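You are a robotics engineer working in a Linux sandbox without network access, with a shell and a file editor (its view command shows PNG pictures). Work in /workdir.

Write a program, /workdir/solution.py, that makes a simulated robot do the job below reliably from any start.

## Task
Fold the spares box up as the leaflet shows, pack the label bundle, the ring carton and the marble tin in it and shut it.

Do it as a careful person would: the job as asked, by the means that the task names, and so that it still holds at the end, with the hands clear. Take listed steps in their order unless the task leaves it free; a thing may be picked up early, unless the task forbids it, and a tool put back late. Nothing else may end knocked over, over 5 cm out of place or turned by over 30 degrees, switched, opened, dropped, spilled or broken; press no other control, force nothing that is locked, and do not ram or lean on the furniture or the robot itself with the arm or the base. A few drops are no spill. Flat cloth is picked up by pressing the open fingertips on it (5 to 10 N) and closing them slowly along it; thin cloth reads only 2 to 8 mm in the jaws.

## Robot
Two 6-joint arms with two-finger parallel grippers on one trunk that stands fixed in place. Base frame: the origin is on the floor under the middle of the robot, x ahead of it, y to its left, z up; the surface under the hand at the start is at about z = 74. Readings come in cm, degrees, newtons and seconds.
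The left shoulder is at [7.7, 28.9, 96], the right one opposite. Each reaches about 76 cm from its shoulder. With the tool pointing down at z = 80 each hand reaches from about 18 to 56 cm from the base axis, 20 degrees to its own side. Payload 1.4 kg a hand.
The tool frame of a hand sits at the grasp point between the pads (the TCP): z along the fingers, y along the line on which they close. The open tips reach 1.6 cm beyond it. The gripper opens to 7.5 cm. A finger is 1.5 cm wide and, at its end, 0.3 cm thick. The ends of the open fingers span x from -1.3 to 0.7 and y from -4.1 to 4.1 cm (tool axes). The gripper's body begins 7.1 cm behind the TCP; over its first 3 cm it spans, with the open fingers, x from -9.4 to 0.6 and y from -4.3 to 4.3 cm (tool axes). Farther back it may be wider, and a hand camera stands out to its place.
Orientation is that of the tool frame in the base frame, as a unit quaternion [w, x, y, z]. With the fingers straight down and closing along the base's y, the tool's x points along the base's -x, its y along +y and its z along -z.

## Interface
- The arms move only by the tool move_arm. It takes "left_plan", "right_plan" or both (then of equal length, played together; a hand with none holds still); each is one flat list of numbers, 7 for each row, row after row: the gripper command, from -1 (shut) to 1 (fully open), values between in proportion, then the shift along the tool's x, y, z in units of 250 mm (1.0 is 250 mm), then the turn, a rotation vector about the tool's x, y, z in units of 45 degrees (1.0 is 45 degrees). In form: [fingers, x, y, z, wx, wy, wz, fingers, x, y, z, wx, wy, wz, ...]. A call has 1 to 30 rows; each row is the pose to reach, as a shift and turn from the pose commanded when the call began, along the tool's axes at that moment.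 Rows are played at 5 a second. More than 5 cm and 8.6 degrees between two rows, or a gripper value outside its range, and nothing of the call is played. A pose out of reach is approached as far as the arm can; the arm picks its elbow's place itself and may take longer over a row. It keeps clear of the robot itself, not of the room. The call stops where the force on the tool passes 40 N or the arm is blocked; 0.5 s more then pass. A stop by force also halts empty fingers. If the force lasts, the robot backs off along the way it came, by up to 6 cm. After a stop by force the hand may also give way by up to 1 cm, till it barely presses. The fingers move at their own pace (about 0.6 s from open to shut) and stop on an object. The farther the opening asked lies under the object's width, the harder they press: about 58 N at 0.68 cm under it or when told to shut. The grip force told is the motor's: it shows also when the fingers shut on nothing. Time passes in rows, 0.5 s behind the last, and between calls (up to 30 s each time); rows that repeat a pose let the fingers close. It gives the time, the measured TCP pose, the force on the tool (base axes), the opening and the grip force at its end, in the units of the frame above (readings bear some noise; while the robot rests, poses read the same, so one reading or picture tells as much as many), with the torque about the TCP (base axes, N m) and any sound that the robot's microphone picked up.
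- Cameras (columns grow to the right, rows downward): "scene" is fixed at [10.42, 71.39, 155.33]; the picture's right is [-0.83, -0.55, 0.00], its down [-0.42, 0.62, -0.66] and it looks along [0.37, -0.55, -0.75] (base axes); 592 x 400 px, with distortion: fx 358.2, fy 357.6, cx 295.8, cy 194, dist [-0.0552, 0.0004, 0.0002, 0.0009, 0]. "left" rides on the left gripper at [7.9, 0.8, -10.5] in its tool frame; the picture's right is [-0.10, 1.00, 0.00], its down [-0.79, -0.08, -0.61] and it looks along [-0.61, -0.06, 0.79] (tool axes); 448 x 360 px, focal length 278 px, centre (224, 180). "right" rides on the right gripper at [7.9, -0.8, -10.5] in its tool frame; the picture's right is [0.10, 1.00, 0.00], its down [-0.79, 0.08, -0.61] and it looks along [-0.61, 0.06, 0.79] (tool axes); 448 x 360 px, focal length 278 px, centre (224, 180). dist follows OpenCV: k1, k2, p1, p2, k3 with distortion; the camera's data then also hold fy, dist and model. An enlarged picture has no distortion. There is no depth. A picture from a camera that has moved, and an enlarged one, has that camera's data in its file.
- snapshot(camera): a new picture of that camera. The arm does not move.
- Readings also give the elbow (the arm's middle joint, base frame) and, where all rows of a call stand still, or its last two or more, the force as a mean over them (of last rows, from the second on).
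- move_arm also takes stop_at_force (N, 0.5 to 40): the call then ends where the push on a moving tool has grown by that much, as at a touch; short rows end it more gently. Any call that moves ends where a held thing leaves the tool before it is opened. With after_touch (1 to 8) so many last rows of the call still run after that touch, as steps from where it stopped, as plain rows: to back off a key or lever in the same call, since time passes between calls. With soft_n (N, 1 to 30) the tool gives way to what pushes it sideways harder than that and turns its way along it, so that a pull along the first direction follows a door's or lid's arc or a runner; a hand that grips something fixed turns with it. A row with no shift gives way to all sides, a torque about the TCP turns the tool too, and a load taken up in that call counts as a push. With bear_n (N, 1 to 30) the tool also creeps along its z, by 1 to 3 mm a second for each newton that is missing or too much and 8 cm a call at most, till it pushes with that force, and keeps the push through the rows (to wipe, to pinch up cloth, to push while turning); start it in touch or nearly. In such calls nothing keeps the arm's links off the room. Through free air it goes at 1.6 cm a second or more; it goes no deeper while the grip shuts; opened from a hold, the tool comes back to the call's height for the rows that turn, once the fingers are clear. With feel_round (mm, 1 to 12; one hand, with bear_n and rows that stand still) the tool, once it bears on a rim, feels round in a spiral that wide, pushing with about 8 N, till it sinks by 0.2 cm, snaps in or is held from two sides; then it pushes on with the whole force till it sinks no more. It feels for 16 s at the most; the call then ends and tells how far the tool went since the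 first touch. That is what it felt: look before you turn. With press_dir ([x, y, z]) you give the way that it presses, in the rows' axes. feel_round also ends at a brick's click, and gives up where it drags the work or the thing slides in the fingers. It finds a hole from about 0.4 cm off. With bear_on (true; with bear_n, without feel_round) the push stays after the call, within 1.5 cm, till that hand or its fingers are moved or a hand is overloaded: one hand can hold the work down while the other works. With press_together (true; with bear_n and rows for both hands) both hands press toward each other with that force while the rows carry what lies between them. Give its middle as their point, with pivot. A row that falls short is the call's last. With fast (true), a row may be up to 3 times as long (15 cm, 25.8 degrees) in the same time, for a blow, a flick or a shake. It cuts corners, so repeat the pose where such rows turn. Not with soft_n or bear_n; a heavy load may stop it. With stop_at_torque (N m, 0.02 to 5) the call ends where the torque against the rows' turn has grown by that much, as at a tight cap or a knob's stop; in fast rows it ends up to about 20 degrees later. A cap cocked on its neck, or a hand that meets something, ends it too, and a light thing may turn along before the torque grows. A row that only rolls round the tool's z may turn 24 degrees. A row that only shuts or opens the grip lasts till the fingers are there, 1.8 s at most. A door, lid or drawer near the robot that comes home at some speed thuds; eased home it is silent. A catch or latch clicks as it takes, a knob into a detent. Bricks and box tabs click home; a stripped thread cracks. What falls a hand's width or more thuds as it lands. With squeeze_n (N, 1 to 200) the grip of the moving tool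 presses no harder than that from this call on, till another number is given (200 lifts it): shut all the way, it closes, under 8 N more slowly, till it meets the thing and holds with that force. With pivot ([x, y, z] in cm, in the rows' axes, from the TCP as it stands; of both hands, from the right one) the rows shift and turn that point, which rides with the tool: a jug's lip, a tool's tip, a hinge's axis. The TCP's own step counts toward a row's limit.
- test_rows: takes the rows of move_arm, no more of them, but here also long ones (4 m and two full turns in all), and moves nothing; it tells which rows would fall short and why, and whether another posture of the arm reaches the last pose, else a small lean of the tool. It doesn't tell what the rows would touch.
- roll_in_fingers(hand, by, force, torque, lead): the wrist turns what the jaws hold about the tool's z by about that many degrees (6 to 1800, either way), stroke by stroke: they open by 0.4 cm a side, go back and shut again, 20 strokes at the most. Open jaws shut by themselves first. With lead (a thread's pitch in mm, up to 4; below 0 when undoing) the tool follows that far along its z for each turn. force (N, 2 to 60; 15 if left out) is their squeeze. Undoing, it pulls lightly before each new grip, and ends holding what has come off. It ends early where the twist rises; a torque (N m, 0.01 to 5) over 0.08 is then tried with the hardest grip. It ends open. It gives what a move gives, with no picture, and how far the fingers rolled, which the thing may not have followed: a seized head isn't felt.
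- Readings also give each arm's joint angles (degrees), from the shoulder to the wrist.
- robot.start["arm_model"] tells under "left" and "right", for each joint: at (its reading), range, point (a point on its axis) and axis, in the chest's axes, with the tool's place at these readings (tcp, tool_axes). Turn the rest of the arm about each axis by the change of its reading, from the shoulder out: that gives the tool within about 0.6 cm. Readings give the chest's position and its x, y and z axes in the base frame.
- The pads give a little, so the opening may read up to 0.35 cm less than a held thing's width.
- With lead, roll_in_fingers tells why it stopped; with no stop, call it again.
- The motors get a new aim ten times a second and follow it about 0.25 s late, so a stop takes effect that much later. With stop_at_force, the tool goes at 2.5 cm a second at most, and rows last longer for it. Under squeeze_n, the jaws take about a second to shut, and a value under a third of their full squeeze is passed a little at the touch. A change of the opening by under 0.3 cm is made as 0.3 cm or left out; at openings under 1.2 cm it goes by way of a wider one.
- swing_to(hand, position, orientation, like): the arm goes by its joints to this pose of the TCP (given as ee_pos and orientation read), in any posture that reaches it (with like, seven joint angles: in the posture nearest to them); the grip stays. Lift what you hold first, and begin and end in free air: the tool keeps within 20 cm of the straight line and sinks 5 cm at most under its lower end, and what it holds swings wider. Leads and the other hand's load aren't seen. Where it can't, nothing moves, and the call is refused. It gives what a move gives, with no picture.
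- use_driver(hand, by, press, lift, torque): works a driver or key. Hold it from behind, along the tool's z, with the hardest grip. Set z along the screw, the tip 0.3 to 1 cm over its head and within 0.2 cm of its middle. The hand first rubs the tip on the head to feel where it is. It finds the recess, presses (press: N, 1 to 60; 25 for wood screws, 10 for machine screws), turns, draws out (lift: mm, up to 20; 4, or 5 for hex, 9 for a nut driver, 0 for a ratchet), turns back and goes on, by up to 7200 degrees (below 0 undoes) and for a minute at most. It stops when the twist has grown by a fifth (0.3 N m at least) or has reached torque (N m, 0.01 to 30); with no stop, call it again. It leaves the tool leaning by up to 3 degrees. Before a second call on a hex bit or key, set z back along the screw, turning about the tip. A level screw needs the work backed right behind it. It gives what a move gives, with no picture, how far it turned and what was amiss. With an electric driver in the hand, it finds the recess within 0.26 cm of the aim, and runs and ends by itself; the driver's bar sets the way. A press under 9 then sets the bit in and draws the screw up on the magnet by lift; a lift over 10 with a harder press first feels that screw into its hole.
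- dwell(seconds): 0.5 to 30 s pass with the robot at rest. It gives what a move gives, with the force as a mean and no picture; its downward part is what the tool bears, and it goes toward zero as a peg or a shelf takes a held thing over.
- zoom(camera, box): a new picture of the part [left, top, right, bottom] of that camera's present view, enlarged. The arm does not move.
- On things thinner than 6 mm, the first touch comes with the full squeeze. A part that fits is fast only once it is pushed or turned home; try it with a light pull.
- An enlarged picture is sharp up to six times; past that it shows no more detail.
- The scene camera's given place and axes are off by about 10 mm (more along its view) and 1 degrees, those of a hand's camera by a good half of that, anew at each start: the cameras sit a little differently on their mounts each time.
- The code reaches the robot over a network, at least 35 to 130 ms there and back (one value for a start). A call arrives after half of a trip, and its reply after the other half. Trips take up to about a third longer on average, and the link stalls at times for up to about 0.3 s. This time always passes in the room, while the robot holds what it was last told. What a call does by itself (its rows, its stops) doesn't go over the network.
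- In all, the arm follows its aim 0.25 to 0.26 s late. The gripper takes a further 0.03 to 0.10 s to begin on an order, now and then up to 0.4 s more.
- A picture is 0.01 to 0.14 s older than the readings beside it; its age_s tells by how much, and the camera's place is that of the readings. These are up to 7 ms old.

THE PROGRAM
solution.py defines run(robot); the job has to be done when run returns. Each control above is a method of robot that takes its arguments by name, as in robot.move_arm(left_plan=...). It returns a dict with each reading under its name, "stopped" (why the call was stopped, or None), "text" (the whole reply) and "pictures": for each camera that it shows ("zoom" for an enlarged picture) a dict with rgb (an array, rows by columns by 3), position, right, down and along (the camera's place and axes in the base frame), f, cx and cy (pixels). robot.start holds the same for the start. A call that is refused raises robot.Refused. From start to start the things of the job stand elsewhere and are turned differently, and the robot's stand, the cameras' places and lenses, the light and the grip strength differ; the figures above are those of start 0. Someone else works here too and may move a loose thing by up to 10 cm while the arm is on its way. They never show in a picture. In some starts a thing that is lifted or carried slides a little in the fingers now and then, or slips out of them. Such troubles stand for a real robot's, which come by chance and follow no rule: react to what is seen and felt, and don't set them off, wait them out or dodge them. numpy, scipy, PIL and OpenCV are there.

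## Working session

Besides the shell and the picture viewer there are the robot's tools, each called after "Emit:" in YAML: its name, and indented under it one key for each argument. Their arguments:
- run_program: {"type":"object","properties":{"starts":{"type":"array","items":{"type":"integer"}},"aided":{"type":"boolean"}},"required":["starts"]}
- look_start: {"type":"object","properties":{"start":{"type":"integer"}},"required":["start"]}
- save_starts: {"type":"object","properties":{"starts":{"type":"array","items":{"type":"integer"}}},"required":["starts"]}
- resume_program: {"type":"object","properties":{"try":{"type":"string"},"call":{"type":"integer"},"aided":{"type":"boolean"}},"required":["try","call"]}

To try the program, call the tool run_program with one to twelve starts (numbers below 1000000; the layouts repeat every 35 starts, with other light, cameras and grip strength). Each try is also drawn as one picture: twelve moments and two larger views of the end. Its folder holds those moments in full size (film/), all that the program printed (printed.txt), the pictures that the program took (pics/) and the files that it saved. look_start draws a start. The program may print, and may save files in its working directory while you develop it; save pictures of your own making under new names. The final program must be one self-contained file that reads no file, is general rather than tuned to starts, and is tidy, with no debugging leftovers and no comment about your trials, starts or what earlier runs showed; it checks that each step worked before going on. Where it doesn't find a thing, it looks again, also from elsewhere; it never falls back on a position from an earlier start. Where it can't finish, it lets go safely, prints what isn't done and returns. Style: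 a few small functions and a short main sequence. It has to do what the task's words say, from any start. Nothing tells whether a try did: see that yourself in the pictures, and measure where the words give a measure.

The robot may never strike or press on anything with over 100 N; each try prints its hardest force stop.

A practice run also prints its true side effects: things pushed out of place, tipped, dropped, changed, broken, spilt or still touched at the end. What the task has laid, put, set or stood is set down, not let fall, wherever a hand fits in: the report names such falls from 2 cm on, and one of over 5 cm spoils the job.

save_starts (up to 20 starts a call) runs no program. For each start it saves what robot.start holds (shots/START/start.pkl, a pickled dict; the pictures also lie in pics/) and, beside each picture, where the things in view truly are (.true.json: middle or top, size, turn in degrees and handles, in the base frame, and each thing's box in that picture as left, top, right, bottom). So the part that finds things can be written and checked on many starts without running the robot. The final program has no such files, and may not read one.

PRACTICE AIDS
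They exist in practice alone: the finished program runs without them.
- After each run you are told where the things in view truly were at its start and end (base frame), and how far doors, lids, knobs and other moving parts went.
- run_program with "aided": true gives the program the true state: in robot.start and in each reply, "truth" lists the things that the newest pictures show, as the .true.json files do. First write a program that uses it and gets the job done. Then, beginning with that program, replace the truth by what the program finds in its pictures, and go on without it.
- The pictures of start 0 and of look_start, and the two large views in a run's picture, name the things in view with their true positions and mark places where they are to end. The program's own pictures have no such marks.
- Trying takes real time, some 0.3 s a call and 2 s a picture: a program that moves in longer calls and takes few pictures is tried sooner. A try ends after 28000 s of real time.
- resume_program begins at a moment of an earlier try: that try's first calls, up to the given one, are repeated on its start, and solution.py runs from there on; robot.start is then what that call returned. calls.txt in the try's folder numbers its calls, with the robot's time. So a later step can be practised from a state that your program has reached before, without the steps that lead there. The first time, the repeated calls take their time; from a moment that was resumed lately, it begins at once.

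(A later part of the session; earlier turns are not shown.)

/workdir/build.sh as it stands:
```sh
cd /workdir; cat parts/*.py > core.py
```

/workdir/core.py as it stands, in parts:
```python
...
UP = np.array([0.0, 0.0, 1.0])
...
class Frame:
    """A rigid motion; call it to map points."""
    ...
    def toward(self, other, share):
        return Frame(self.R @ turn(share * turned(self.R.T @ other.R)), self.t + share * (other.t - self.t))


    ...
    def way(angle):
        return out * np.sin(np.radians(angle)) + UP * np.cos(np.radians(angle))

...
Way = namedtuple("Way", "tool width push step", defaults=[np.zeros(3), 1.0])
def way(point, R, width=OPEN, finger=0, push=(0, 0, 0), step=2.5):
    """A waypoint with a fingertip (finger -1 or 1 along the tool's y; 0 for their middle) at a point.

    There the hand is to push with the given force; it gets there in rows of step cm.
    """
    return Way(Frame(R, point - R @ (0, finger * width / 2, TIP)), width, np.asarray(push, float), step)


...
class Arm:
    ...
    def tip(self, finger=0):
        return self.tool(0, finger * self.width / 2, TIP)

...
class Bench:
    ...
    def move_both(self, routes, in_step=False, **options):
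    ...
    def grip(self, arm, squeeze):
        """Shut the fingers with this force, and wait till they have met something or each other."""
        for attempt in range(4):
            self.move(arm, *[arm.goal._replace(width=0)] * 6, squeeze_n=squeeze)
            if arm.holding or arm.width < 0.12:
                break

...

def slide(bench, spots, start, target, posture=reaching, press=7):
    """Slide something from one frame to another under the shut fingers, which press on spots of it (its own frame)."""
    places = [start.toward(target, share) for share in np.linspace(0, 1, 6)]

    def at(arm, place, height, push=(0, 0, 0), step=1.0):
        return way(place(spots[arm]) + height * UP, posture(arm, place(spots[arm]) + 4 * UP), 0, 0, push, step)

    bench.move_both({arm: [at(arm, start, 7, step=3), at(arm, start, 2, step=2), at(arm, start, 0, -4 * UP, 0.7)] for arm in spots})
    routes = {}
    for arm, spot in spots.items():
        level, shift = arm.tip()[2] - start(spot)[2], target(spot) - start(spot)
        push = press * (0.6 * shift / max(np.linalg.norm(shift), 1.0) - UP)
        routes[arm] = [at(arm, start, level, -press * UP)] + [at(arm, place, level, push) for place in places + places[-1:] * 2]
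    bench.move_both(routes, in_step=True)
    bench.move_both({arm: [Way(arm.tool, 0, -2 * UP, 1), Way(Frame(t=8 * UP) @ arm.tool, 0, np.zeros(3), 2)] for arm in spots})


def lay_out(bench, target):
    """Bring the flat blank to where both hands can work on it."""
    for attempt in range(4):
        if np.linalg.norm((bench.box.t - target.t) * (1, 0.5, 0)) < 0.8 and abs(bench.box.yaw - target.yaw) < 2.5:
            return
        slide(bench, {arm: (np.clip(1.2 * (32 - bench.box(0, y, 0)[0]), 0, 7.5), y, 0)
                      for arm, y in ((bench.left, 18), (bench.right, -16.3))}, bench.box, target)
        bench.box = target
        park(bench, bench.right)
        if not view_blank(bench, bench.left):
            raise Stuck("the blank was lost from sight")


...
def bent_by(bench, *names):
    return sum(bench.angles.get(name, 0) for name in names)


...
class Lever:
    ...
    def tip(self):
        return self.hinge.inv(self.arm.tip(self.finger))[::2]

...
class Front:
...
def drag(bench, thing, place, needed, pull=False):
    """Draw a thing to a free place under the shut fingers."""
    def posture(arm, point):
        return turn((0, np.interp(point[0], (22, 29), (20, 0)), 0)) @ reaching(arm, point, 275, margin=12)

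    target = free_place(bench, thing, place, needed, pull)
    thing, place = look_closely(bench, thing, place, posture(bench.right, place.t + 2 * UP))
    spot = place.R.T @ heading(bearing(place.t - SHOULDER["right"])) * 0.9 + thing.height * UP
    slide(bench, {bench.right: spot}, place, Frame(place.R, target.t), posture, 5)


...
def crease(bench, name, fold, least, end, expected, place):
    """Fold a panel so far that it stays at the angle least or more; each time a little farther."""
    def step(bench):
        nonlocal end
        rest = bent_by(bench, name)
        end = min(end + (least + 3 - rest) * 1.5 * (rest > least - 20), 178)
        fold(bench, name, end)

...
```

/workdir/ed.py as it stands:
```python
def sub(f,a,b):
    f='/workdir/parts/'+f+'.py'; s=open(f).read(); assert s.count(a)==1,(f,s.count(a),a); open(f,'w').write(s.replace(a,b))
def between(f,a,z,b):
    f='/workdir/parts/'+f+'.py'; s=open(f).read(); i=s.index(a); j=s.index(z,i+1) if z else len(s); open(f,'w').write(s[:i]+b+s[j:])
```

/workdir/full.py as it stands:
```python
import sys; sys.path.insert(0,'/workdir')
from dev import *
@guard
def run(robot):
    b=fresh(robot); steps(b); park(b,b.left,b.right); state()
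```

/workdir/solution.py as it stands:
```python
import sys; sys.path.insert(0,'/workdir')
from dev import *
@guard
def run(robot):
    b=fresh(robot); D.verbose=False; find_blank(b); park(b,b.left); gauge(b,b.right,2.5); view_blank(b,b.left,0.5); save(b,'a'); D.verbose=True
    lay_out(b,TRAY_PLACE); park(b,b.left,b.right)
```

```bash
cd /workdir; python3 - <<'EOF'
from ed import *
between('4_cal','def slide(','def lay_out(','''def slide(bench, spots, start, target, beyond=0, posture=reaching, press=8):
    """Slide something from one frame to another under the shut fingers, which press on spots of it (its own frame).

    The fingers go some cm beyond, to make up for slipping; one that has less far to go presses less.
    """
    longest = max(1.0, *(np.linalg.norm(target(spot) - start(spot)) for spot in spots.values()))
    places = [start.toward(target, share) for share in np.linspace(0, 1 + beyond / max(longest, 2), 6)]

    def at(arm, place, height, push=(0, 0, 0), step=1.0):
        return way(place(spots[arm]) + height * UP, posture(arm, place(spots[arm]) + 4 * UP), 0, 0, push, step)

    bench.move_both({arm: [at(arm, start, 7, step=3), at(arm, start, 2, step=2), at(arm, start, 0, -4 * UP, 0.7)] for arm in spots})
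    routes = {}
    for arm, spot in spots.items():
        level, shift = arm.tip()[2] - start(spot)[2], target(spot) - start(spot)
        weight = press * (0.55 + 0.45 * np.linalg.norm(shift) / longest)
        push = weight * (0.6 * shift / max(np.linalg.norm(shift), 1.0) - UP)
        routes[arm] = [at(arm, start, level, -weight * UP)] + [at(arm, place, level, push) for place in places + places[-1:] * 2]
    bench.move_both(routes, in_step=True)
    bench.move_both({arm: [Way(arm.tool, 0, -2 * UP, 1), Way(Frame(t=8 * UP) @ arm.tool, 0, np.zeros(3), 2)] for arm in spots})


''')
sub('4_cal',"    for attempt in range(4):\n        if np.linalg.norm((bench.box.t","    for beyond in (0, 0.8, 1.5, 2):\n        if np.linalg.norm((bench.box.t")
sub('4_cal',"(bench.right, -16.3))}, bench.box, target)","(bench.right, -16.3))}, bench.box, target, beyond)")
sub('7_pack',"Frame(place.R, target.t), posture, 5)","Frame(place.R, target.t), posture=posture, press=5)")
sub('8_job','''    def step(bench):
        spots = {bench.left: (0, 24, 0), bench.right: (0, 0 if bent_by(bench, "front", "top", "inner") > 15 else -12, 0)}
        slide(bench, spots, bench.box, target)
''','''    beyond = iter((0, 1, 2))

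    def step(bench):
        spots = {bench.left: (0, 24, 0), bench.right: (0, 0 if bent_by(bench, "front", "top", "inner") > 15 else -12, 0)}
        slide(bench, spots, bench.box, target, next(beyond))
''')
EOF
sh build.sh; cp full.py solution.py
```

```text
(no output)
```

Emit:
run_program:
  starts: [23,24,27,28]
  aided: true

```text
start 23: the program ran to its end; ended at 1269 s after 563 calls; force stops 0; side effects: none; picture: runs/135_start23/film.png
truly, at the start (base frame, cm): spares box middle [51.3, 26.1, 74.1], turned 21.0 degrees; label bundle middle [68.6, -6.9, 74.9], turned 143.0 degrees; spares box inside top [51.3, 26.2, 74.3], turned 21.0 degrees; ring carton middle [53.0, -2.9, 75.0], turned -37.0 degrees; marble tin middle [40.8, -0.5, 75.0], turned 57.0 degrees; gear guard middle [40.4, -51.0, 75.2], turned -90.0 degrees; spares box left side middle [39.3, 21.6, 74.1], turned to 0.0 degrees (shut 90.0, open 0.0); spares box left back ear middle [35.6, 31.4, 74.1], turned to 0.0 degrees (shut 90.0, open 0.0); spares box left front ear middle [43.0, 11.7, 74.1], turned to -0.0 degrees (shut 90.0, open 0.0); spares box left lid wing middle [32.9, 41.6, 74.1], turned to 0.0 degrees (shut 90.0, open 0.0); big gear middle [39.4, -26.5, 77.0], turned -90.0 degrees; spares box back wall middle [47.6, 36.0, 74.1], turned to -0.0 degrees (shut 90.0, open 0.0); spares box front wall middle [55.0, 16.2, 74.1], turned to -0.0 degrees (shut 90.0, open 0.0); idler gear middle [50.4, -27.5, 75.4], turned -90.0 degrees; spares box wall top middle [56.1, 13.4, 74.1], turned to -0.0 degrees (shut 90.0, open 0.0); spares box inner wall middle [57.1, 10.6, 74.1], turned to -0.0 degrees (shut 90.0, open 0.0)
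truly, at the end (base frame, cm): big gear middle [39.4, -26.5, 77.0], turned -90.0 degrees; gear guard middle [40.4, -51.0, 75.2], turned -90.0 degrees; idler gear middle [50.4, -27.5, 75.4], turned -90.0 degrees; spindle gear middle [48.9, -18.5, 77.5], turned -90.0 degrees; spares box wall top middle [37.8, -5.2, 79.5], turned to 88.5 degrees (shut 90.0, open 0.0); spares box front wall middle [37.8, -5.5, 76.8], turned to 89.5 degrees (shut 90.0, open 0.0); spares box back wall middle [38.4, 10.4, 76.8], turned to 88.2 degrees (shut 90.0, open 0.0); crank middle [64.4, -28.4, 77.8], turned -90.0 degrees; crank rest middle [64.4, -28.5, 75.4], turned -90.0 degrees; spares box lid middle [38.1, 3.0, 79.1], turned to 94.3 degrees (shut 90.0, open 0.0); spares box left side middle [27.9, 2.8, 76.8], turned to 89.7 degrees (shut 90.0, open 0.0); spares box right side middle [48.2, 2.0, 76.8], turned to 89.7 degrees (shut 90.0, open 0.0)
truly, parts that move: spares box left side turns from 90 (shut) to 0 (open) degrees: 0 at the start, -4.8 to 143.1 on the way, 89.7 at the end; spares box left back ear turns from 90 (shut) to 0 (open) degrees: 0 at the start, -18.7 to 163.5 on the way, 89.5 at the end; spares box left front ear turns from 90 (shut) to 0 (open) degrees: -0 at the start, -18.8 to 149.2 on the way, 89.6 at the end; spares box left lid wing turns from 90 (shut) to 0 (open) degrees: 0 at the start, -1.4 to 171.2 on the way, 97.4 at the end; spares box back wall turns from 90 (shut) to 0 (open) degrees: -0 at the start, -1 to 90.5 on the way, 88.2 at the end; spares box front wall turns from 90 (shut) to 0 (open) degrees: -0 at the start, -0.1 to 91.6 on the way, 89.5 at the end; spares box wall top turns from 90 (shut) to 0 (open) degrees: -0 at the start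, -0.1 to 97.1 on the way, 88.5 at the end; spares box inner wall turns from 90 (shut) to 0 (open) degrees: -0 at the start, -1.3 to 110.8 on the way, 90.7 at the end
A step was broken off: stopped in row 3 (right hand): the held thing left the tool; the commanded pose is now the measured one

start 24: the program ran to its end; ended at 1069 s after 461 calls; force stops 0; side effects: none; picture: runs/135_start24/film.png
truly, at the start (base frame, cm): spares box middle [38.2, 16.0, 74.1], turned -23.0 degrees; label bundle middle [46.8, -14.6, 74.9], turned 62.0 degrees; spares box inside top [38.3, 16.2, 74.3], turned -23.0 degrees; ring carton middle [36.2, -10.7, 75.0], turned 110.0 degrees; marble tin middle [21.6, -12.0, 75.0], turned 111.0 degrees; spares box inner wall middle [31.9, 0.8, 74.1], turned to -0.0 degrees (shut 90.0, open 0.0); spares box left front ear middle [22.4, 11.2, 74.1], turned to -0.0 degrees (shut 90.0, open 0.0); spares box wall top middle [33.0, 3.5, 74.1], turned to -0.0 degrees (shut 90.0, open 0.0); spindle gear middle [33.9, -23.5, 77.5], turned -90.0 degrees; spares box front wall middle [34.2, 6.2, 74.1], turned to -0.0 degrees (shut 90.0, open 0.0); spares box left side middle [26.4, 20.9, 74.1], turned to 0.0 degrees (shut 90.0, open 0.0); spindle gear middle [42.4, -23.5, 77.5], turned -90.0 degrees; spares box right front ear middle [46.0, 1.4, 74.1], turned to -0.0 degrees (shut 90.0, open 0.0); big gear middle [24.4, -31.5, 77.0], turned -90.0 degrees; spares box left back ear middle [30.4, 30.6, 74.1], turned to 0.0 degrees (shut 90.0, open 0.0); spares box back wall middle [42.3, 25.8, 74.1], turned to -0.0 degrees (shut 90.0, open 0.0)
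truly, at the end (base frame, cm): idler gear middle [35.4, -32.5, 75.4], turned -90.0 degrees; big gear middle [24.4, -31.5, 77.0], turned -90.0 degrees; spindle gear middle [33.9, -23.5, 77.5], turned -90.0 degrees; spindle gear middle [42.4, -23.5, 77.5], turned -90.0 degrees; crank middle [49.4, -33.4, 77.8], turned -90.0 degrees; crank rest middle [49.4, -33.5, 75.4], turned -90.0 degrees; gear guard middle [25.4, -56.0, 75.2], turned -90.0 degrees; spares box back wall middle [39.1, 12.0, 76.8], turned to 87.8 degrees (shut 90.0, open 0.0); spares box wall top middle [39.2, -3.6, 79.5], turned to 88.8 degrees (shut 90.0, open 0.0); spares box front wall middle [39.2, -4.0, 76.8], turned to 89.5 degrees (shut 90.0, open 0.0); spares box inner wall middle [39.2, -3.3, 76.9], turned to 90.5 degrees (shut 90.0, open 0.0); spares box lid middle [39.1, 4.7, 79.1], turned to 94.8 degrees (shut 90.0, open 0.0); spares box left side middle [29.0, 3.9, 76.8], turned to 89.7 degrees (shut 90.0, open 0.0); leaflet middle [68.8, -56.0, 87.3], turned -90.0 degrees
truly, parts that move: spares box inner wall turns from 90 (shut) to 0 (open) degrees: -0 at the start, -1.4 to 110.5 on the way, 90.5 at the end; spares box left front ear turns from 90 (shut) to 0 (open) degrees: -0 at the start, -23.6 to 147.5 on the way, 89.6 at the end; spares box wall top turns from 90 (shut) to 0 (open) degrees: -0 at the start, -0.1 to 103.8 on the way, 88.8 at the end; spares box front wall turns from 90 (shut) to 0 (open) degrees: -0 at the start, -0.1 to 91.4 on the way, 89.5 at the end; spares box left side turns from 90 (shut) to 0 (open) degrees: 0 at the start, 0 to 144.9 on the way, 89.7 at the end; spares box right front ear turns from 90 (shut) to 0 (open) degrees: -0 at the start,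 -26.6 to 157.4 on the way, 89.6 at the end; spares box left back ear turns from 90 (shut) to 0 (open) degrees: 0 at the start, -23.5 to 167.2 on the way, 89.6 at the end; spares box back wall turns from 90 (shut) to 0 (open) degrees: -0 at the start, -3.9 to 90.5 on the way, 87.8 at the end

start 27: the program ran to its end; ended at 1152 s after 475 calls; force stops 0; side effects: none; picture: runs/135_start27/film.png
truly, at the start (base frame, cm): spares box middle [46.4, 11.6, 74.1], turned 2.0 degrees; label bundle middle [50.9, -21.1, 74.9], turned -152.0 degrees; spares box inside top [46.4, 11.8, 74.3], turned 2.0 degrees; ring carton middle [29.4, -26.4, 75.0], turned 146.0 degrees; marble tin middle [27.1, -7.8, 75.0], turned 40.0 degrees; spares box left side middle [33.6, 11.2, 74.1], turned to 0.0 degrees (shut 90.0, open 0.0); spares box left front ear middle [34.0, 0.7, 74.1], turned to -0.0 degrees (shut 90.0, open 0.0); spares box left back ear middle [33.3, 21.7, 74.1], turned to 0.0 degrees (shut 90.0, open 0.0); spares box front wall middle [46.8, 1.1, 74.1], turned to -0.0 degrees (shut 90.0, open 0.0); spares box back wall middle [46.1, 22.2, 74.1], turned to -0.0 degrees (shut 90.0, open 0.0); spindle gear middle [38.9, -28.5, 77.5], turned -90.0 degrees; spares box wall top middle [46.9, -1.9, 74.1], turned to -0.0 degrees (shut 90.0, open 0.0); spares box left lid wing middle [34.0, 32.2, 74.1], turned to 0.0 degrees (shut 90.0, open 0.0); spares box inner wall middle [47.0, -4.9, 74.1], turned to -0.0 degrees (shut 90.0, open 0.0); spindle gear middle [47.4, -28.5, 77.5], turned -90.0 degrees; big gear middle [29.4, -36.5, 77.0], turned -90.0 degrees
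truly, at the end (base frame, cm): big gear middle [29.4, -36.5, 77.0], turned -90.0 degrees; spindle gear middle [39.1, -28.6, 77.5], turned -90.0 degrees; idler gear middle [40.4, -37.5, 75.4], turned -90.0 degrees; spindle gear middle [47.4, -28.5, 77.5], turned -90.0 degrees; crank middle [54.4, -38.4, 77.8], turned -90.0 degrees; crank rest middle [54.4, -38.5, 75.4], turned -90.0 degrees; spares box back wall middle [37.6, 13.3, 76.8], turned to 87.8 degrees (shut 90.0, open 0.0); gear guard middle [30.4, -61.0, 75.2], turned -90.0 degrees; spares box wall top middle [37.2, -2.3, 79.5], turned to 88.8 degrees (shut 90.0, open 0.0); spares box front wall middle [37.2, -2.6, 76.8], turned to 89.5 degrees (shut 90.0, open 0.0); spares box inner wall middle [37.2, -1.9, 76.9], turned to 90.5 degrees (shut 90.0, open 0.0); spares box lid middle [37.4, 6.0, 79.1], turned to 94.7 degrees (shut 90.0, open 0.0); spares box left lid wing middle [27.8, 6.0, 77.1], turned to 91.6 degrees (shut 90.0, open 0.0); spares box left side middle [27.2, 5.6, 76.8], turned to 89.7 degrees (shut 90.0, open 0.0); star knob middle [57.4, 63.0, 76.3], turned -90.0 degrees; spares box right side middle [47.6, 5.1, 76.8], turned to 89.7 degrees (shut 90.0, open 0.0)
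truly, parts that move: spares box left side turns from 90 (shut) to 0 (open) degrees: 0 at the start, 0 to 145.1 on the way, 89.7 at the end; spares box left front ear turns from 90 (shut) to 0 (open) degrees: -0 at the start, -24.4 to 142.1 on the way, 89.6 at the end; spares box left back ear turns from 90 (shut) to 0 (open) degrees: 0 at the start, -24.4 to 172 on the way, 90 at the end; spares box front wall turns from 90 (shut) to 0 (open) degrees: -0 at the start, -0 to 90.4 on the way, 89.5 at the end; spares box back wall turns from 90 (shut) to 0 (open) degrees: -0 at the start, -0.1 to 90.5 on the way, 87.8 at the end; spares box wall top turns from 90 (shut) to 0 (open) degrees: -0 at the start, -0.1 to 104.2 on the way, 88.8 at the end; spares box left lid wing turns from 90 (shut) to 0 (open) degrees: 0 at the start, 0 to 159.1 on the way, 91.6 at the end; spares box inner wall turns from 90 (shut) to 0 (open) degrees: -0 at the start, -1.3 to 109.6 on the way, 90.5 at the end

start 28: the program ran to its end; ended at 1131 s after 441 calls; force stops 0; side effects: none; picture: runs/135_start28/film.png
truly, at the start (base frame, cm): spares box middle [36.6, 15.0, 74.1], turned -12.0 degrees; label bundle middle [25.4, -12.8, 74.9], turned 105.0 degrees; spares box inside top [36.7, 15.2, 74.3], turned -12.0 degrees; ring carton middle [45.5, -18.5, 75.0], turned -55.0 degrees; marble tin middle [35.6, -13.3, 75.0], turned 21.0 degrees; spares box left side middle [24.1, 17.7, 74.1], turned to 0.0 degrees (shut 90.0, open 0.0); spares box front wall middle [34.4, 4.7, 74.1], turned to -0.0 degrees (shut 90.0, open 0.0); spares box left front ear middle [21.9, 7.5, 74.1], turned to -0.0 degrees (shut 90.0, open 0.0); spares box wall top middle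 [33.7, 1.8, 74.1], turned to -0.0 degrees (shut 90.0, open 0.0); spares box inner wall middle [33.1, -1.1, 74.1], turned to -0.0 degrees (shut 90.0, open 0.0); spares box back wall middle [38.9, 25.4, 74.1], turned to -0.0 degrees (shut 90.0, open 0.0); spares box left back ear middle [26.3, 28.0, 74.1], turned to 0.0 degrees (shut 90.0, open 0.0); spares box right side middle [49.1, 12.3, 74.1], turned to 0.0 degrees (shut 90.0, open 0.0); spares box right front ear middle [46.9, 2.0, 74.1], turned to -0.0 degrees (shut 90.0, open 0.0); spares box right back ear middle [51.4, 22.6, 74.1], turned to 0.0 degrees (shut 90.0, open 0.0); spares box lid middle [41.0, 35.2, 74.1], turned to 0.0 degrees (shut 90.0, open 0.0)
truly, at the end (base frame, cm): big gear middle [29.4, -36.5, 77.0], turned -90.0 degrees; spindle gear middle [38.9, -28.5, 77.5], turned -90.0 degrees; idler gear middle [40.4, -37.5, 75.4], turned -90.0 degrees; spindle gear middle [47.4, -28.5, 77.5], turned -90.0 degrees; crank middle [54.4, -38.4, 77.8], turned -90.0 degrees; crank rest middle [54.4, -38.5, 75.4], turned -90.0 degrees; filling nozzle middle [40.9, 63.0, 76.5], turned -90.0 degrees; spares box back wall middle [38.7, 11.7, 76.8], turned to 87.8 degrees (shut 90.0, open 0.0); gear guard middle [30.4, -61.0, 75.2], turned -90.0 degrees; spares box wall top middle [39.0, -3.9, 79.5], turned to 88.4 degrees (shut 90.0, open 0.0); filling nozzle middle [48.4, 63.0, 76.5], turned -90.0 degrees; spares box inner wall middle [39.0, -3.5, 76.9], turned to 90.8 degrees (shut 90.0, open 0.0); spares box lid middle [38.8, 4.4, 79.1], turned to 94.8 degrees (shut 90.0, open 0.0); spares box left lid wing middle [29.3, 4.0, 77.1], turned to 93.8 degrees (shut 90.0, open 0.0); star knob middle [57.4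, 63.0, 76.3], turned -90.0 degrees; spares box left side middle [28.7, 3.5, 76.8], turned to 89.7 degrees (shut 90.0, open 0.0)
truly, parts that move: spares box left side turns from 90 (shut) to 0 (open) degrees: 0 at the start, 0 to 144.8 on the way, 89.7 at the end; spares box front wall turns from 90 (shut) to 0 (open) degrees: -0 at the start, -0 to 91.1 on the way, 89.5 at the end; spares box left front ear turns from 90 (shut) to 0 (open) degrees: -0 at the start, -23.5 to 144.7 on the way, 89.6 at the end; spares box wall top turns from 90 (shut) to 0 (open) degrees: -0 at the start, -0.1 to 102.1 on the way, 88.4 at the end; spares box inner wall turns from 90 (shut) to 0 (open) degrees: -0 at the start, -1.8 to 109.9 on the way, 90.8 at the end; spares box back wall turns from 90 (shut) to 0 (open) degrees: -0 at the start, -1.2 to 90.5 on the way, 87.8 at the end; spares box left back ear turns from 90 (shut) to 0 (open) degrees: 0 at the start, -23.5 to 171 on the way, 89.6 at the end; spares box right side turns from 90 (shut) to 0 (open) degrees: 0 at the start, 0 to 147 on the way, 89.7 at the end
A step was broken off: stopped in row 10 (right hand): the arm was blocked; the commanded pose is now the measured one
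```

```bash
cd /workdir; grep -n -B7 -A5 STUCK runs/135_start28/log.txt | cut -c1-200 | head -50; echo ======; grep -n -B8 -A8 "STUCK" runs/135_start23/log.txt | cut -c1-200 | tail -n 60
```

```text
101-192 stand_wal r -1.9,-6.3,7.1 e0.1,0.0,0.0 F1,-3,-1 w7.5 fw=72 lfe=85 ls=79
102-193 stand_wal r -1.9,-5.6,7.4 e0.1,0.2,0.1 F1,-3,1 w7.5 fw=85 lfe=91
103-194 stand_wal r -2.1,-5.6,7.3 e-0.1,0.6,0.6 F1,-4,2 w6.2 fw=91 lfe=100 rfe=98
104-195 roll r -1.8,-5.8,4.8 e0.2,0.2,-0.3 F-1,-3,3 w5.5 wt=78 iw=6 fw=87 lfe=102 ls=85 rfe=94 rs=86
105-196 roll r -1.9,-5.9,3.9 e0.1,0.0,-0.7 F-3,-1,5 w5.2 wt=94 iw=9 lfe=100 ls=92 rs=90
106-197 roll r -2.1,-6.2,4.5 e-0.1,-0.2,-0.9 F3,2,1 w5.5 wt=90 iw=6 fw=81 lfe=89 ls=88 rfe=89 rs=88
107-198 roll r -2.2,-6.1,3.4 e-0.2,-0.1,-0.4 F-3,-4,8 w4.9 iw=26 fw=85 lfe=92 ls=91 rfe=93 rs=91
108:STUCK stopped in row 3 (right hand): the held thing left the tool; the commanded pose is now the measured one []
109-200 roll l -3.2,1.8,0.0 e-0.7,0.3,-0.3 F-4,5,21 w0.0 r -2.2,-6.1,1.8 e-0.2,0.1,-1.1 F1,3,1 w4.0 iw=47 fw=88 wt=92 lfe=90 ls=89 rfe=90
110-201 roll r -2.3,-6.5,1.4 e-0.3,0.2,-0.8 F-3,-2,4 w3.2 [38.2,14.9 0] iw=58
111-202 roll r -2.3,-7.0,1.2 e-0.3,0.5,-0.5 F-3,-3,2 w2.3 iw=66 fw=89 wt=95 rfe=90 rs=90
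112-203 seat_tabs r -2.2,-6.4,0.3 e-0.2,0.4,0.1 F-2,-3,5 w3.0 iw=60 wt=96
113-204 seat_tabs r -1.9,-7.6,0.5 e0.1,-0.0,-0.1 F4,5,-1 w0.8 fw=90 iw=110 wt=70 ls=88 rs=88
--
145-246 loosen_wi r 1.8,-7.7,7.4 e-0.1,-0.1,-0.3 F-3,-2,-0 w0.9 [37.1,5.1 0 T22] llw=22
146-247 let_go l -7.3,21.8,11.8 e0.2,-0.1,-0.2 F-2,1,-0 w0.0 [36.9,5.0 1 T21] llw=19
147-248 loosen_wi r 3.9,-7.5,2.4 e-0.1,0.0,-0.4 F-6,-3,-0 w0.9 [38.0,5.2 1] llw=17
148-249 release r 3.7,-7.6,2.5 e-0.1,-0.0,0.1 F-2,-1,1 w3.4 [37.9,5.1 1] wt=89
149-250 let_go r 2.9,-17.1,9.1 e-0.6,-0.1,-0.3 F3,2,-1 w3.4 
150-253 survey m827 37.7,4.8,1.3 w-=17(+1)
151-254 fold_lid_ l -11.3,23.1,13.3 e-0.1,0.1,0.1 F2,1,1 w3.0 
152:STUCK stopped in row 10 (right hand): the arm was blocked; the commanded pose is now the measured one []
153-257 release l -11.5,23.2,13.2 e-0.2,0.1,-0.0 F3,1,2 w7.5 [38.0,5.5 1] 
154-258 lift_clea l -11.6,23.2,13.2 e-0.1,0.0,-0.0 F1,1,1 w7.5 
155-259 lift_clea r -0.1,19.2,10.6 e-0.6,-0.1,-1.4 F0,1,-1 w0.0 
156-262 let_go l -7.1,23.3,13.0 e-0.1,0.2,-0.2 F-3,0,-1 w7.5 r -0.3,-16.2,11.8 e0.1,-0.0,-0.2 F4,1,-1 w0.0 
157-NOTE broken off
======
113-285 crease_wa r -1.9,-9.8,5.8 e0.1,0.8,-1.3 F-1,-2,-8 w0.2 [38.8,14.8 1] iw=-0 wt=35 fw=64
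114-286 crease_wa r -2.1,-12.6,5.4 e-0.1,-0.1,-0.0 F0,2,-0 w7.5 [38.7,14.7 0] wt=45 fw=30
115-287 let_go l -3.0,13.5,10.9 e-0.2,0.0,-0.1 F3,1,-1 w0.0 r -2.1,-17.1,10.8 e0.0,-0.1,-0.2 F3,3,-0 w7.5 
116-290 survey m938 37.8,15.0,1.0 front=30(-2) top=45(+2)
117-292 come_in l -3.2,1.8,0.0 e-0.7,0.3,-0.2 F-1,4,21 w0.0 
118-293 come_in r -2.0,-10.8,2.5 e-0.0,-0.5,-0.1 F-3,-2,2 w7.5 
119-294 stand_wal r -1.8,-6.5,6.9 e0.2,-0.1,-0.2 F0,-2,0 w7.5 fw=74 lfe=86 ls=78
120-295 stand_wal r -1.9,-5.7,7.2 e0.1,0.1,-0.1 F0,-3,2 w7.5 fw=88 lfe=94 rfe=91
121:STUCK stopped in row 3 (right hand): the held thing left the tool; the commanded pose is now the measured one []
122-297 release r -2.0,-6.3,7.0 e-0.1,-0.3,-0.3 F0,-1,3 w7.5 wt=44 fw=82 lfe=88 rfe=88
123-298 lift_clea r -1.7,-6.3,12.0 e0.3,0.0,0.0 F-1,0,-3 w7.5 wt=50 fw=64 lfe=83
124-299 lift_clea l -3.0,1.6,11.8 e0.1,-0.0,-0.2 F-0,1,-2 w0.0 [38.7,15.7 0] fw=56
125-302 let_go l -2.9,13.6,11.8 e-0.1,0.0,-0.2 F3,0,-0 w0.0 r -1.8,-16.0,11.6 e-0.0,-0.1,-0.4 F3,2,-1 w7.5 fw=46
126-NOTE broken off
127-305 survey m770 38.0,15.7,1.0 front=46(+3) top=50(-55) inner=0(+59)
128-307 come_in l -3.2,1.7,0.0 e-0.7,0.2,-0.2 F0,5,21 w0.0 
129-308 come_in r -2.2,-9.3,3.9 e-0.2,-0.2,-0.3 F-3,-4,0 w7.5 
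```

```bash
cd /workdir; sed -n '1,/CK set_up/p' runs/135_start27/log.txt | cut -c1-120; sed -n '/CK fold_lid/,/CK pack/p' runs/135_start27/log.txt | grep -v "None true\|look_from\|is_packed" | cut -c1-150
```

```text
  find label 49.8,-22.0,-151.2 true 50.9,-21.1,74.9,-152.0,0.0
  find ring  28.1,-27.3,146.5 true 29.4,-26.4,75.0,146.0,0.0
  find marbl 25.6,-8.5,-15.0 true 27.1,-7.8,75.0,40.0,0.0
  find marbl 25.7,-8.5,90.0 true 27.1,-7.8,75.0,40.0,0.0
  target 25.7,-11.5
  find marbl 26.2,-8.5,67.5 true 27.1,-7.8,75.0,40.0,0.0
  find marbl 25.0,-11.8,75.0 true 26.3,-11.0,75.0,40.0,0.0
  find ring  28.0,-27.3,146.2 true 29.4,-26.4,75.0,146.0,0.0
  target 31.0,-27.3
  find ring  28.2,-26.9,146.1 true 29.4,-26.4,75.0,146.0,0.0
  find ring  32.4,-26.8,145.4 true 34.0,-26.3,75.0,148.0,0.0
  find label 49.7,-22.0,-151.1 true 50.9,-21.1,74.9,-152.0,0.0
  find ring  32.4,-27.0,143.7 true 34.0,-26.3,75.0,148.0,0.0
  find marbl 24.8,-11.8,-15.0 true 26.3,-11.0,75.0,40.0,0.0
off 0.7,-0.1,0.0 0.7345369481983153
122 survey m1015 38.2,14.8,2.7
CK set_up 122
CK fold_lid 385
  find label 52.0,-21.4,-149.4 true 50.9,-21.1,74.9,-152.0,0.0
393 look_clos r 11.6,-29.4,10.0 e-0.7,-0.2,-0.5 F0,-1,1 w7.5 
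  find label 51.7,-21.1,26.4 true 50.9,-21.1,74.9,-152.0,0.0
395 pick r 14.1,-27.5,2.7 e-0.3,-0.1,-0.3 F-0,-0,1 w6.6 
396 pick r 13.9,-27.4,-0.0 e-0.7,-0.1,-0.7 F1,-0,2 w6.6 
397 pick r 13.9,-27.4,-0.2 e-0.7,-0.1,-0.3 F-5,-2,4 w6.6 
398 pick r 14.0,-27.5,-0.0 e-0.4,-0.1,-0.0 F3,2,1 w6.6 
399 grip r 14.4,-27.3,0.0 e0.0,0.1,0.0 F3,1,-1 w4.2 
400 grip r 14.4,-27.4,-0.0 e0.0,0.0,-0.0 F2,0,0 w3.7 
401 put r -0.1,4.3,7.1 e-0.1,0.1,-0.4 F-2,-6,-2 w3.7 
402 put r -0.4,3.7,0.3 e-0.4,-0.5,0.0 F-1,-1,7 w3.7 
403 put r 0.4,4.4,9.3 e0.4,0.2,0.1 F0,1,-1 w5.0 [37.2,6.0 -2] 
406 survey m548 38.3,5.7,-2.0
  find label 38.5,11.2,176.6 true 37.6,10.8,75.2,178.0,0.0
  find label 37.8,10.7,-6.9 true 37.6,10.8,75.2,178.0,0.0
  find ring  34.3,-27.0,139.3 true 34.0,-26.3,75.0,148.0,0.0
414 look_clos r -5.9,-31.2,10.4 e-0.9,-0.2,-0.1 F2,1,-0 w7.5 
  find ring  34.5,-26.4,147.6 true 34.0,-26.3,75.0,148.0,0.0
416 pick r -3.1,-32.1,3.2 e-0.4,0.0,-0.1 F0,1,2 w7.5 
417 pick r -2.9,-32.3,0.7 e-0.7,-0.1,-0.3 F1,-0,2 w7.5 
418 pick r -2.9,-32.3,-0.0 e-0.7,-0.1,-0.1 F-1,1,9 w7.5 
419 pick r -2.9,-32.2,0.1 e-0.3,-0.1,0.1 F3,1,1 w7.5 
420 grip r -2.9,-32.3,0.0 e-0.2,-0.2,0.0 F1,-0,-1 w5.5 
421 grip r -2.9,-32.3,0.0 e-0.2,-0.1,0.0 F-0,0,5 w4.5 
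422 put r 4.0,-1.5,7.2 e-0.1,0.2,-0.3 F-3,-3,0 w4.5 
423 put r 3.6,-2.1,0.2 e-0.5,-0.4,-0.1 F-0,-0,8 w4.5 
424 put r 4.4,-1.5,9.4 e0.3,0.2,0.2 F0,0,-1 w5.8 [37.2,5.8 -2] bw=30
427 survey m572 38.3,5.7,-2.0
  find ring  42.5,3.5,177.9 true 41.5,3.3,75.3,178.0,0.0
  find ring  41.3,3.4,161.5 true 41.5,3.3,75.3,178.0,0.0
  find marbl 27.2,-11.2,75.0 true 26.3,-11.0,75.0,40.0,0.0
435 look_clos r -10.5,-20.0,10.4 e-0.1,-0.0,-0.1 F1,1,0 w7.5 
  find marbl 27.4,-11.3,150.0 true 26.3,-11.0,75.0,40.0,0.0
437 pick r -10.6,-17.6,3.1 e-0.3,-0.3,-0.2 F1,-2,0 w7.5 
438 pick r -10.4,-17.4,0.7 e-0.4,-0.4,-0.3 F1,-0,2 w7.5 
439 pick r -10.5,-17.5,0.1 e-0.4,-0.5,-0.0 F-1,-1,8 w7.5 
440 pick r -10.4,-17.5,0.1 e-0.1,-0.2,0.1 F0,-0,6 w7.5 
441 grip r -10.5,-17.4,0.0 e-0.2,-0.1,0.0 F0,-1,4 w5.5 
442 put r -3.9,-2.0,7.2 e0.1,-0.1,-0.3 F-1,-3,-0 w5.5 
443 put r -4.5,-2.4,0.3 e-0.5,-0.5,0.0 F-0,-2,7 w5.5 
444 put r -3.9,-1.4,9.4 e0.1,0.5,0.1 F-0,0,-0 w6.8 [37.3,5.9 -2] 
447 survey m584 38.5,5.7,-2.0
  find marbl 33.8,3.8,-30.0 true 32.9,3.7,75.3,38.0,0.0
CK pack_things 449
```

```bash
cd /workdir; cat parts/6_lid.py; sed -n 1,21p parts/5_fold.py; sed -n 48,135p parts/5_fold.py; sed -n '150,175p' runs/135_start28/log.txt | cut -c1-200
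```

```text
# ---------------------------------------------------------------- the lid

def table_under_near_wing(bench):
    """Feel, beside the near wing, whether the table reaches so far."""
    point = bench.box(-12.4, 11, 0)
    R = reaching(bench.left, point, bench.box.yaw + 245)
    come_in(bench, bench.left, way(point + 9 * UP, R, 0), way(point + UP, R, 0), *[way(point - 1.5 * UP, R, 0, push=-2 * UP, step=0.6)] * 2)
    found = bench.left.tip()[2] > TABLE - 1.4
    let_go(bench, bench.left, height=9)
    return found


def loosen_wing(bench, s):
    """Hold a wing flat and tip the box up about its crease, so that the wing's edge stays off the table afterwards."""
    hinge, right = hinge_frame(bench, ("wing", s), 0), bench.right

    def at(angle, width=0, rise=0.0, step=1.2):
        box = hinge @ Frame(turn((0, -angle, 0))) @ hinge.inv @ bench.box
        return way(box(1 - 3 * s, -7.55, 2.8 + rise), box.R @ pointing(180, 13 + 19 * s), width, step=step)

    come_in(bench, right, at(0, 4, 6, 2.5), at(0, 4))
    hold_down(bench, bench.left, (s * 10.7 + 0.3, 22), 180 - 90 * s, 16, 0)
    bench.grip(right, 200)
    bench.move(right, *map(at, (8, 16, 24, 32, 40, 44, 44, 44, 36, 28, 22)))
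    let_go(bench, bench.left, height=12)
    bench.move(right, *map(at, (15, 8, 3, 0)))
    let_go(bench, right, height=9)


def fold_lid_panel(bench, name, end):
    """Fold a wing or the flap right over onto the lid, so that it springs back to a little past square."""
    holding, gaps, along, *working = {
        ("wing", -1): (((1, 19.5), 190, 15, 0, 38, 80, (-3, 1)), (1.1, 0.5, 1.9), 23, -90, 5.2, 10, 1.0),
        ("wing", 1): (((-3, 18), 280, 16, 0, 31, 68, (3, 1)), (1.3, 2.1, 0.8), -21, 90, 4.5, 9),
        "flap": (((-3, 19.5), 150, 16, 0, 35, 80, (0, 4)), (2.2, 1.7, 2.8), -3, -90, 4.2, 10)}[name]
    lever = Lever(bench, bench.left, name, along, 4.45, *working)
    bench.move(bench.left, lever.at(-3, 13, step=3, width=3))
    hold_down(bench, bench.right, *holding)
    lever.loosen(gaps).fold(end)
    let_go(bench, bench.left, bench.right, height=11)


def on_lid(angle, length):
    """A place (inward, up from the back wall's hinge) on the lid when it has swung by this angle; the wall goes first."""
    return (0, CARD / 2) + 5.29 * slope(min(angle, 90)) + length * slope(angle)


def behind_lid(bench, angle, force=2.0, shift=(0, 0), step=1.2):
    """The waypoint at which the shut fingers hold the lid at this angle from outside."""
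    hinge, stand_off = hinge_frame(bench, "back", 0), np.interp(angle, (20, 60, 90, 170), (3.0, 1.2, 0.3, CARD / 2))
    length = np.interp(angle, (20, 55, 90, 135, 150), (13.2, 12.2, 9.0, 9.0, 7.5))
    u, z = on_lid(angle, length) - stand_off * slope(angle + 90) + shift
    forward, up = force * slope(angle + 90)
    R = hinge.R @ pointing(-90, np.interp(angle, (60, 100, 150), (45, 32, 38)))
    return way(hinge(u, 0, z), R, 0, 0, hinge.R @ (forward, 0, up), step)


def on_flap(bench, angle, width=0.0, reach=2.3, step=1.2):
    """The waypoint at which the fingers pinch the folded flap when the lid has swung by this angle."""
    hinge, flap = hinge_frame(bench, "back", 0), angle + bench.angles["flap"]
    u, z = on_lid(angle, 14.73) + reach * slope(flap)
    return way(hinge(u, 0, z), hinge.R @ pointing(-90, 90 - flap), width, step=step)


def raise_lid(bench):
    """Lift the lid by its flap, then stand it and the back wall up from behind, and let them spring back."""
    left, start = bench.left, max(bench.angles.get("back", 0) + bench.angles.get("lid", 0), 0)
    bench.move(left, on_flap(bench, start, 3.2, 9, 3))
    hold_down(bench, bench.right, (3, -1), 270, 16, 0, 28, 90, (0, 2))
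    if start < 10:
        bench.move(left, on_flap(bench, start, 3.2))
        bench.grip(left, 30)
        bench.move(left, *[on_flap(bench, angle) for angle in (12, 24, 36, 48, 48, 36, 26, 20)])
        bench.move(left, *[on_flap(bench, 20, 3.5)] * 3, on_flap(bench, 20, 3.5, 7.5))
    bench.move(left, behind_lid(bench, 13, 0, (-8, 9), 2.5), behind_lid(bench, 13, 0, (-6, 0.5), 2), behind_lid(bench, 13, 0),
               *[behind_lid(bench, angle) for angle in (*range(20, 91, 10), 90)])
    bench.move(left, *[behind_lid(bench, angle, 0) for angle in (75, 60, 45)], behind_lid(bench, 45, 0, (-9, -1), 2), look_down(bench, left, 33))
    let_go(bench, bench.right)


def astride(bench, angle, flap, force=0.0, gap=0.0, shift=(0, 0), step=0.8):
    """The waypoint at which the right hand has one finger on the lid and the other on its flap, at these angles."""
    hinge, inward = hinge_frame(bench, "back", 0), slope(angle + flap + 90)
    tip = on_lid(angle, 14.73) + 3.0 * slope(angle + flap) - (CARD / 2 + gap) * inward + shift
    span = on_lid(angle, np.interp(flap, (55, 105), (12.5, 10.8))) - CARD / 2 * slope(angle + 90) + shift - tip
    R = hinge.R @ turn((0, bearing(span * (-1, 1)), 0)) @ pointing(-90, 20, 90)
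    forward, up = -force * slope(angle) - (0, 1.5 * (shift == (0, 0)))
    return way(hinge(tip[0], 0, tip[1]), R, np.linalg.norm(span), -1, hinge.R @ (forward, 0, up), step)


def backing(bench, force, shift=(0, 0), step=0.8):
    """The waypoint at which the left hand's shut fingers hold the back wall upright."""
    hinge = hinge_frame(bench, "back", 0)
    return way(hinge(shift[0] - 0.45, 0, 4.2 + shift[1]), hinge.R @ pointing(-90, 38), 0, 0, hinge.R @ (force, 0, -0.5 * force), step)


def pressing(bench, angle, force, step=0.8):
    hinge, (u, z) = hinge_frame(bench, "back", 0), on_lid(angle, 12.3) + (0, CARD / 2)
    return way(hinge(u, 0, z), hinge.R @ turn((0, 5, 0)) @ pointing(-90, 20, 90), 5.5, 1, -force * UP, step)


def shut_lid(bench):
    left, right = bench.left, bench.right
    hold_down(bench, right, (10.5, -3.2, 5.45), 180, 10, 0, 43, 90)
    bench.move(left, behind_lid(bench, 40, 0, (-5, 5), 3), behind_lid(bench, 40, 0, (-3, 0), 2),
               *[behind_lid(bench, angle) for angle in range(40, 101, 10)])
    bench.move(left, *[behind_lid(bench, angle) for angle in (110, 120, 130, 138)])
    here = right.tool
    bench.move(right, Way(here, 0, np.zeros(3), 0.5), Way(Frame(t=bench.box.R @ (1, -3, 3)) @ here, 0, np.zeros(3), 1),
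               Way(Frame(t=bench.box.R @ (0, -10, 8)) @ here, 0, np.zeros(3), 2))
    bench.move(left, *[behind_lid(bench, angle) for angle in (146, 152)])
    bench.move(right, astride(bench, 150, 50, 0, 1, (6, 1.5), 2), astride(bench, 150, 50, 0, 1, (1, 1.5), 1.5), astride(bench, 156, 50, 0, 0.3))
    bench.move(left, behind_lid(bench, 152, 0, (-1, 1.5)), backing(bench, 0, (-3, 4), 1.5), backing(bench, 0, (-3, 0.5), 1.5), backing(bench, 1))
    for angle, flap, force in ((156, 65, 2), (156, 80, 4), (157, 92, 5.5), (159, 104, 7), (163, 104, 7), (167, 102, 6)):
        bench.move_both({left: [backing(bench, force + 1)] * 2, right: [astride(bench, angle, flap, force)] * 2}, in_step=True)
    bench.move_both({left: [backing(bench, 3)] * 2, right: [astride(bench, 167, 90, 0, 0.5), pressing(bench, 168, 2)]}, in_step=True)
    for angle, force in ((173, 4), (178, 6), (181, 8), (182, 12)):
        bench.move_both({left: [backing(bench, 3)] * 2, right: [pressing(bench, angle, force)] * 2}, in_step=True)
    bench.move_both({left: [backing(bench, 0), backing(bench, 0, (-2, 0))], right: [pressing(bench, 182, 8)] * 2}, in_step=True)
    bench.move(right, pressing(bench, 180, 0), pressing(bench, 172, 0))
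    let_go(bench, left, right, height=14)
# ---------------------------------------------------------------- folding

EASING = np.linspace(0, 1, 25) ** 1.3


def slope(angle):
    """The direction (inward, up) of a panel that is folded by this angle."""
    return np.array([-np.cos(np.radians(angle)), np.sin(np.radians(angle))])


def bent_by(bench, *names):
    return sum(bench.angles.get(name, 0) for name in names)


def hinge_frame(bench, name, along):
    """A frame on the table under a flat panel's hinge: x away from the panel, y along the hinge."""
    panel = PANELS[name]
    axis = np.array([*panel.axis, 0.0])
    return bench.box @ Frame(np.column_stack([np.cross(axis, UP), axis, UP]), (*panel.hinge, 0) + along * axis)



def hold_down(bench, arm, spot, roll, force, width=5.0, lean=0, toward=None, brace=(0, 0)):
    """Press the card to the table at a spot (box frame) with the fingertips, and stay so."""
    point, roll = bench.box((*spot, CARD)[:3]), bench.box.yaw + roll
    R = reaching(arm, point, roll, roll + 180 if toward is None else bench.box.yaw + toward, lean)
    come_in(bench, arm, way(point + 9 * UP, R, width), way(point + 2 * UP, R, width), way(point, R, width, push=-3 * UP, step=0.7),
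            *[way(point, R, width, push=bench.box.R @ (*brace, -force) * share) for share in (0.5, 0.75, 1, 1)])


class Lever:
    """The rear finger of an open hand at work on a panel, placed by its distance from the hinge and its height."""

    def __init__(self, bench, arm, name, along, length, roll, effort, grip, depth=0.0):
        self.bench, self.arm, self.hinge, self.flat = bench, arm, hinge_frame(bench, name, along), bent_by(bench, name) < 9
        self.length, self.roll, self.effort, self.grip, self.depth = length, roll, effort, grip, depth
        self.finger, self.lean = -np.sign(roll), 8

    def at(self, u, z, forward=0, up=0, step=1.0, width=OPEN, lean=0):
        R = self.hinge.R @ pointing(self.roll, self.lean + lean)
        return way(self.hinge(u, 0, z), R, width, self.finger, self.hinge.R @ (forward, 0, up), step)

    def tip(self):
        return self.hinge.inv(self.arm.tip(self.finger))[::2]

    def move(self, *route):
        self.bench.move(self.arm, *route)

    def meet_edge(self, gap):
        """Set the fingertip down, below the panel if that overhangs, and push its pad against the edge; tells whether that resists."""
        at, length = self.at, self.length
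        self.move(at(-gap - length, 1.3), *[at(-gap - length, -self.depth, 0, -3, 0.5)] * 2)
        u, z = self.tip()
        floor, press, self.lean = (z, -2, 8) if z > -0.85 else (-1.1, 0, 14)
        for forward in (6, 8, 9):
            self.move(*[at(u + 0.5, floor, forward * share, press) for share in (0.5, 1, 1)])
            u = self.tip()[0]
            if u > -0.7 - length:
                break
        if u > 1.6 - length:
            return False
        self.move(*[at(u, floor - 0.3, self.grip * share, 1.5 * press) for share in (0.6, 0.9, 0.9)])
        return True

    def pry(self):
        """Lift the flat panel by the friction of the pad on its edge; gives the height to which it held."""
        at, length, grip, lift, angle = self.at, self.length, self.grip, 0.6 * self.effort, 0
        u, z = self.tip()
        shift = u + length

        def on_edge(angle):
            c, s, up = np.cos(np.radians(angle)), np.sin(np.radians(angle)), np.interp(angle, (0, 2, 12), (-1.5, 1, lift))
            return at(shift - length * c, z + length * s, grip * c + up * s, up * c - 0.7 * grip * s)

        for stage in np.split(42 * EASING, (13, 19)):
            self.move(*map(on_edge, stage))
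            u, rise = self.tip() - (0, z)
            if np.hypot(min(u - shift, 0), rise) < length - 1.1 or u - shift > 1.5 - length * np.cos(np.radians(stage[-1])):
                self.move(at(u - 1, 4.5))
                self.withdraw()
                break
            angle = np.degrees(np.arcsin(np.clip(rise / length, 0, 0.9)))
            shift, lift = u + length * np.cos(np.radians(angle)), lift + np.clip(0.15 * (stage[-1] - angle), -1, 1)
        self.hinge, self.lean = self.hinge @ Frame(t=(np.clip(shift - 0.3, -1.5, 1.5), 0, 0)), 8
        return length * np.sin(np.radians(angle))

    def withdraw(self):
        self.move(self.at(-1.2 - self.length, 0.6 * self.tip()[1]))

    def behind(self, angle, force, step=0.8):
        """The waypoint at which the finger, from behind the panel, holds it at this angle."""
        c, s, late = np.cos(np.radians(angle)), np.sin(np.radians(angle)), np.clip((angle - 45) / 40, 0, 1)
        edge = np.array([-self.length * c, max(self.length * s - 1.3, 0.1)])
        face = (self.length - 1.1) * np.array([-c, s]) + (-0.15 * s, CARD / 2 - 0.15 * c)
        along = np.interp(angle, (25, 60, 85, 120, 160), (5, 0, 0, -0.4 * force, 0))
        return self.at(*(edge + late * (face - edge)), force * s + along * c, force * c - along * s / 2, step,
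                       np.interp(angle, (45, 85, 140, 170), (OPEN, 3, 3, 2)), np.interp(angle, (85, 160), (0, 14)))

    def angle(self):
        u, z = self.tip()
        return np.degrees(np.arctan2(z - CARD / 2, -u))

    def loosen(self, gaps):
        """Pry the panel up, if it is still flat, till its edge stays off the table; each try begins one of the gaps behind it."""
        if self.flat:
            come_in(self.bench, self.arm, self.at(2 - self.length, 7.5, step=2.5, width=3), self.at(1 - self.length, 3.5, step=2, width=5))
            for gap in gaps:
                if not self.meet_edge(gap) or self.pry() > 2.1:
                    break
253 survey m827 37.7,4.8,1.3 w-=17(+1)
254 fold_lid_ l -11.3,23.1,13.3 e-0.1,0.1,0.1 F2,1,1 w3.0 
STUCK stopped in row 10 (right hand): the arm was blocked; the commanded pose is now the measured one []
257 release l -11.5,23.2,13.2 e-0.2,0.1,-0.0 F3,1,2 w7.5 [38.0,5.5 1] 
258 lift_clea l -11.6,23.2,13.2 e-0.1,0.0,-0.0 F1,1,1 w7.5 
259 lift_clea r -0.1,19.2,10.6 e-0.6,-0.1,-1.4 F0,1,-1 w0.0 
262 let_go l -7.1,23.3,13.0 e-0.1,0.2,-0.2 F-3,0,-1 w7.5 r -0.3,-16.2,11.8 e0.1,-0.0,-0.2 F4,1,-1 w0.0 
NOTE broken off
265 survey m711 37.7,4.8,1.3 w-=17(+3)
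266 fold_lid_ l -11.4,23.1,13.2 e-0.2,0.1,0.0 F1,1,0 w3.0 
268 come_in r -0.0,19.2,0.1 e-1.0,-0.3,-0.2 F-0,-9,18 w0.0 [38.0,6.1 1] 
269 come_in l -12.2,22.9,2.3 e-0.8,-0.1,-0.3 F0,-1,2 w7.5 
270 fold l -7.9,23.0,3.9 e0.6,0.0,0.2 F-2,1,-3 w3.0 llw=89
271 fold l -6.9,23.0,3.7 e-0.1,-0.0,0.1 F-3,1,3 w3.0 llw=105
272 fold l -5.2,23.1,2.9 e0.5,0.1,0.2 F-2,0,4 w3.0 llw=134
273 fold l -5.0,22.9,1.2 e0.4,-0.1,0.1 F0,-0,6 w2.1 llw=162
274 fold l -5.1,23.0,1.1 e0.4,0.0,0.1 F0,-0,5 w2.1 
275 fold l -5.0,23.0,1.1 e0.4,-0.0,0.1 F-0,1,3 w2.1 
wait 
277 fold l -7.8,23.1,3.8 e0.3,0.1,0.1 F-1,1,-2 w3.0 llw=96
279 let_go l -6.6,23.2,10.9 e0.3,0.1,-0.1 F-3,1,0 w3.0 r -0.3,-16.2,10.8 e-0.0,-0.1,-0.2 F2,1,-0 w0.0 llw=94
282 survey m643 37.7,5.5,1.3 w-=94(+1)
283 slide l -0.6,24.1,0.1 e-0.6,0.1,0.1 F-3,0,8 w0.0 r -0.6,-0.4,0.2 e-0.6,-0.4,0.2 F-2,-4,9 w0.0 
284 slide l -0.3,21.3,0.1 e-0.3,-0.2,0.0 F-3,5,10 w0.0 r -0.7,-3.2,0.2 e-0.1,-0.8,0.0 F3,7,7 w0.0 [37.8,4.1 0] 
285 slide l -0.5,21.5,8.0 e-0.2,0.2,-0.1 F-1,0,-1 w0.0 r -0.5,-3.3,8.5 e0.1,-0.1,0.3 F3,4,-1 w0.0 [37.8,4.0 0] 
286 let_go l -0.8,24.0,9.2 e-0.3,0.0,-0.2 F0,0,-3 w0.0 r 0.0,-17.3,9.5 e-0.0,-0.3,0.1 F2,1,-1 w0.0 
```

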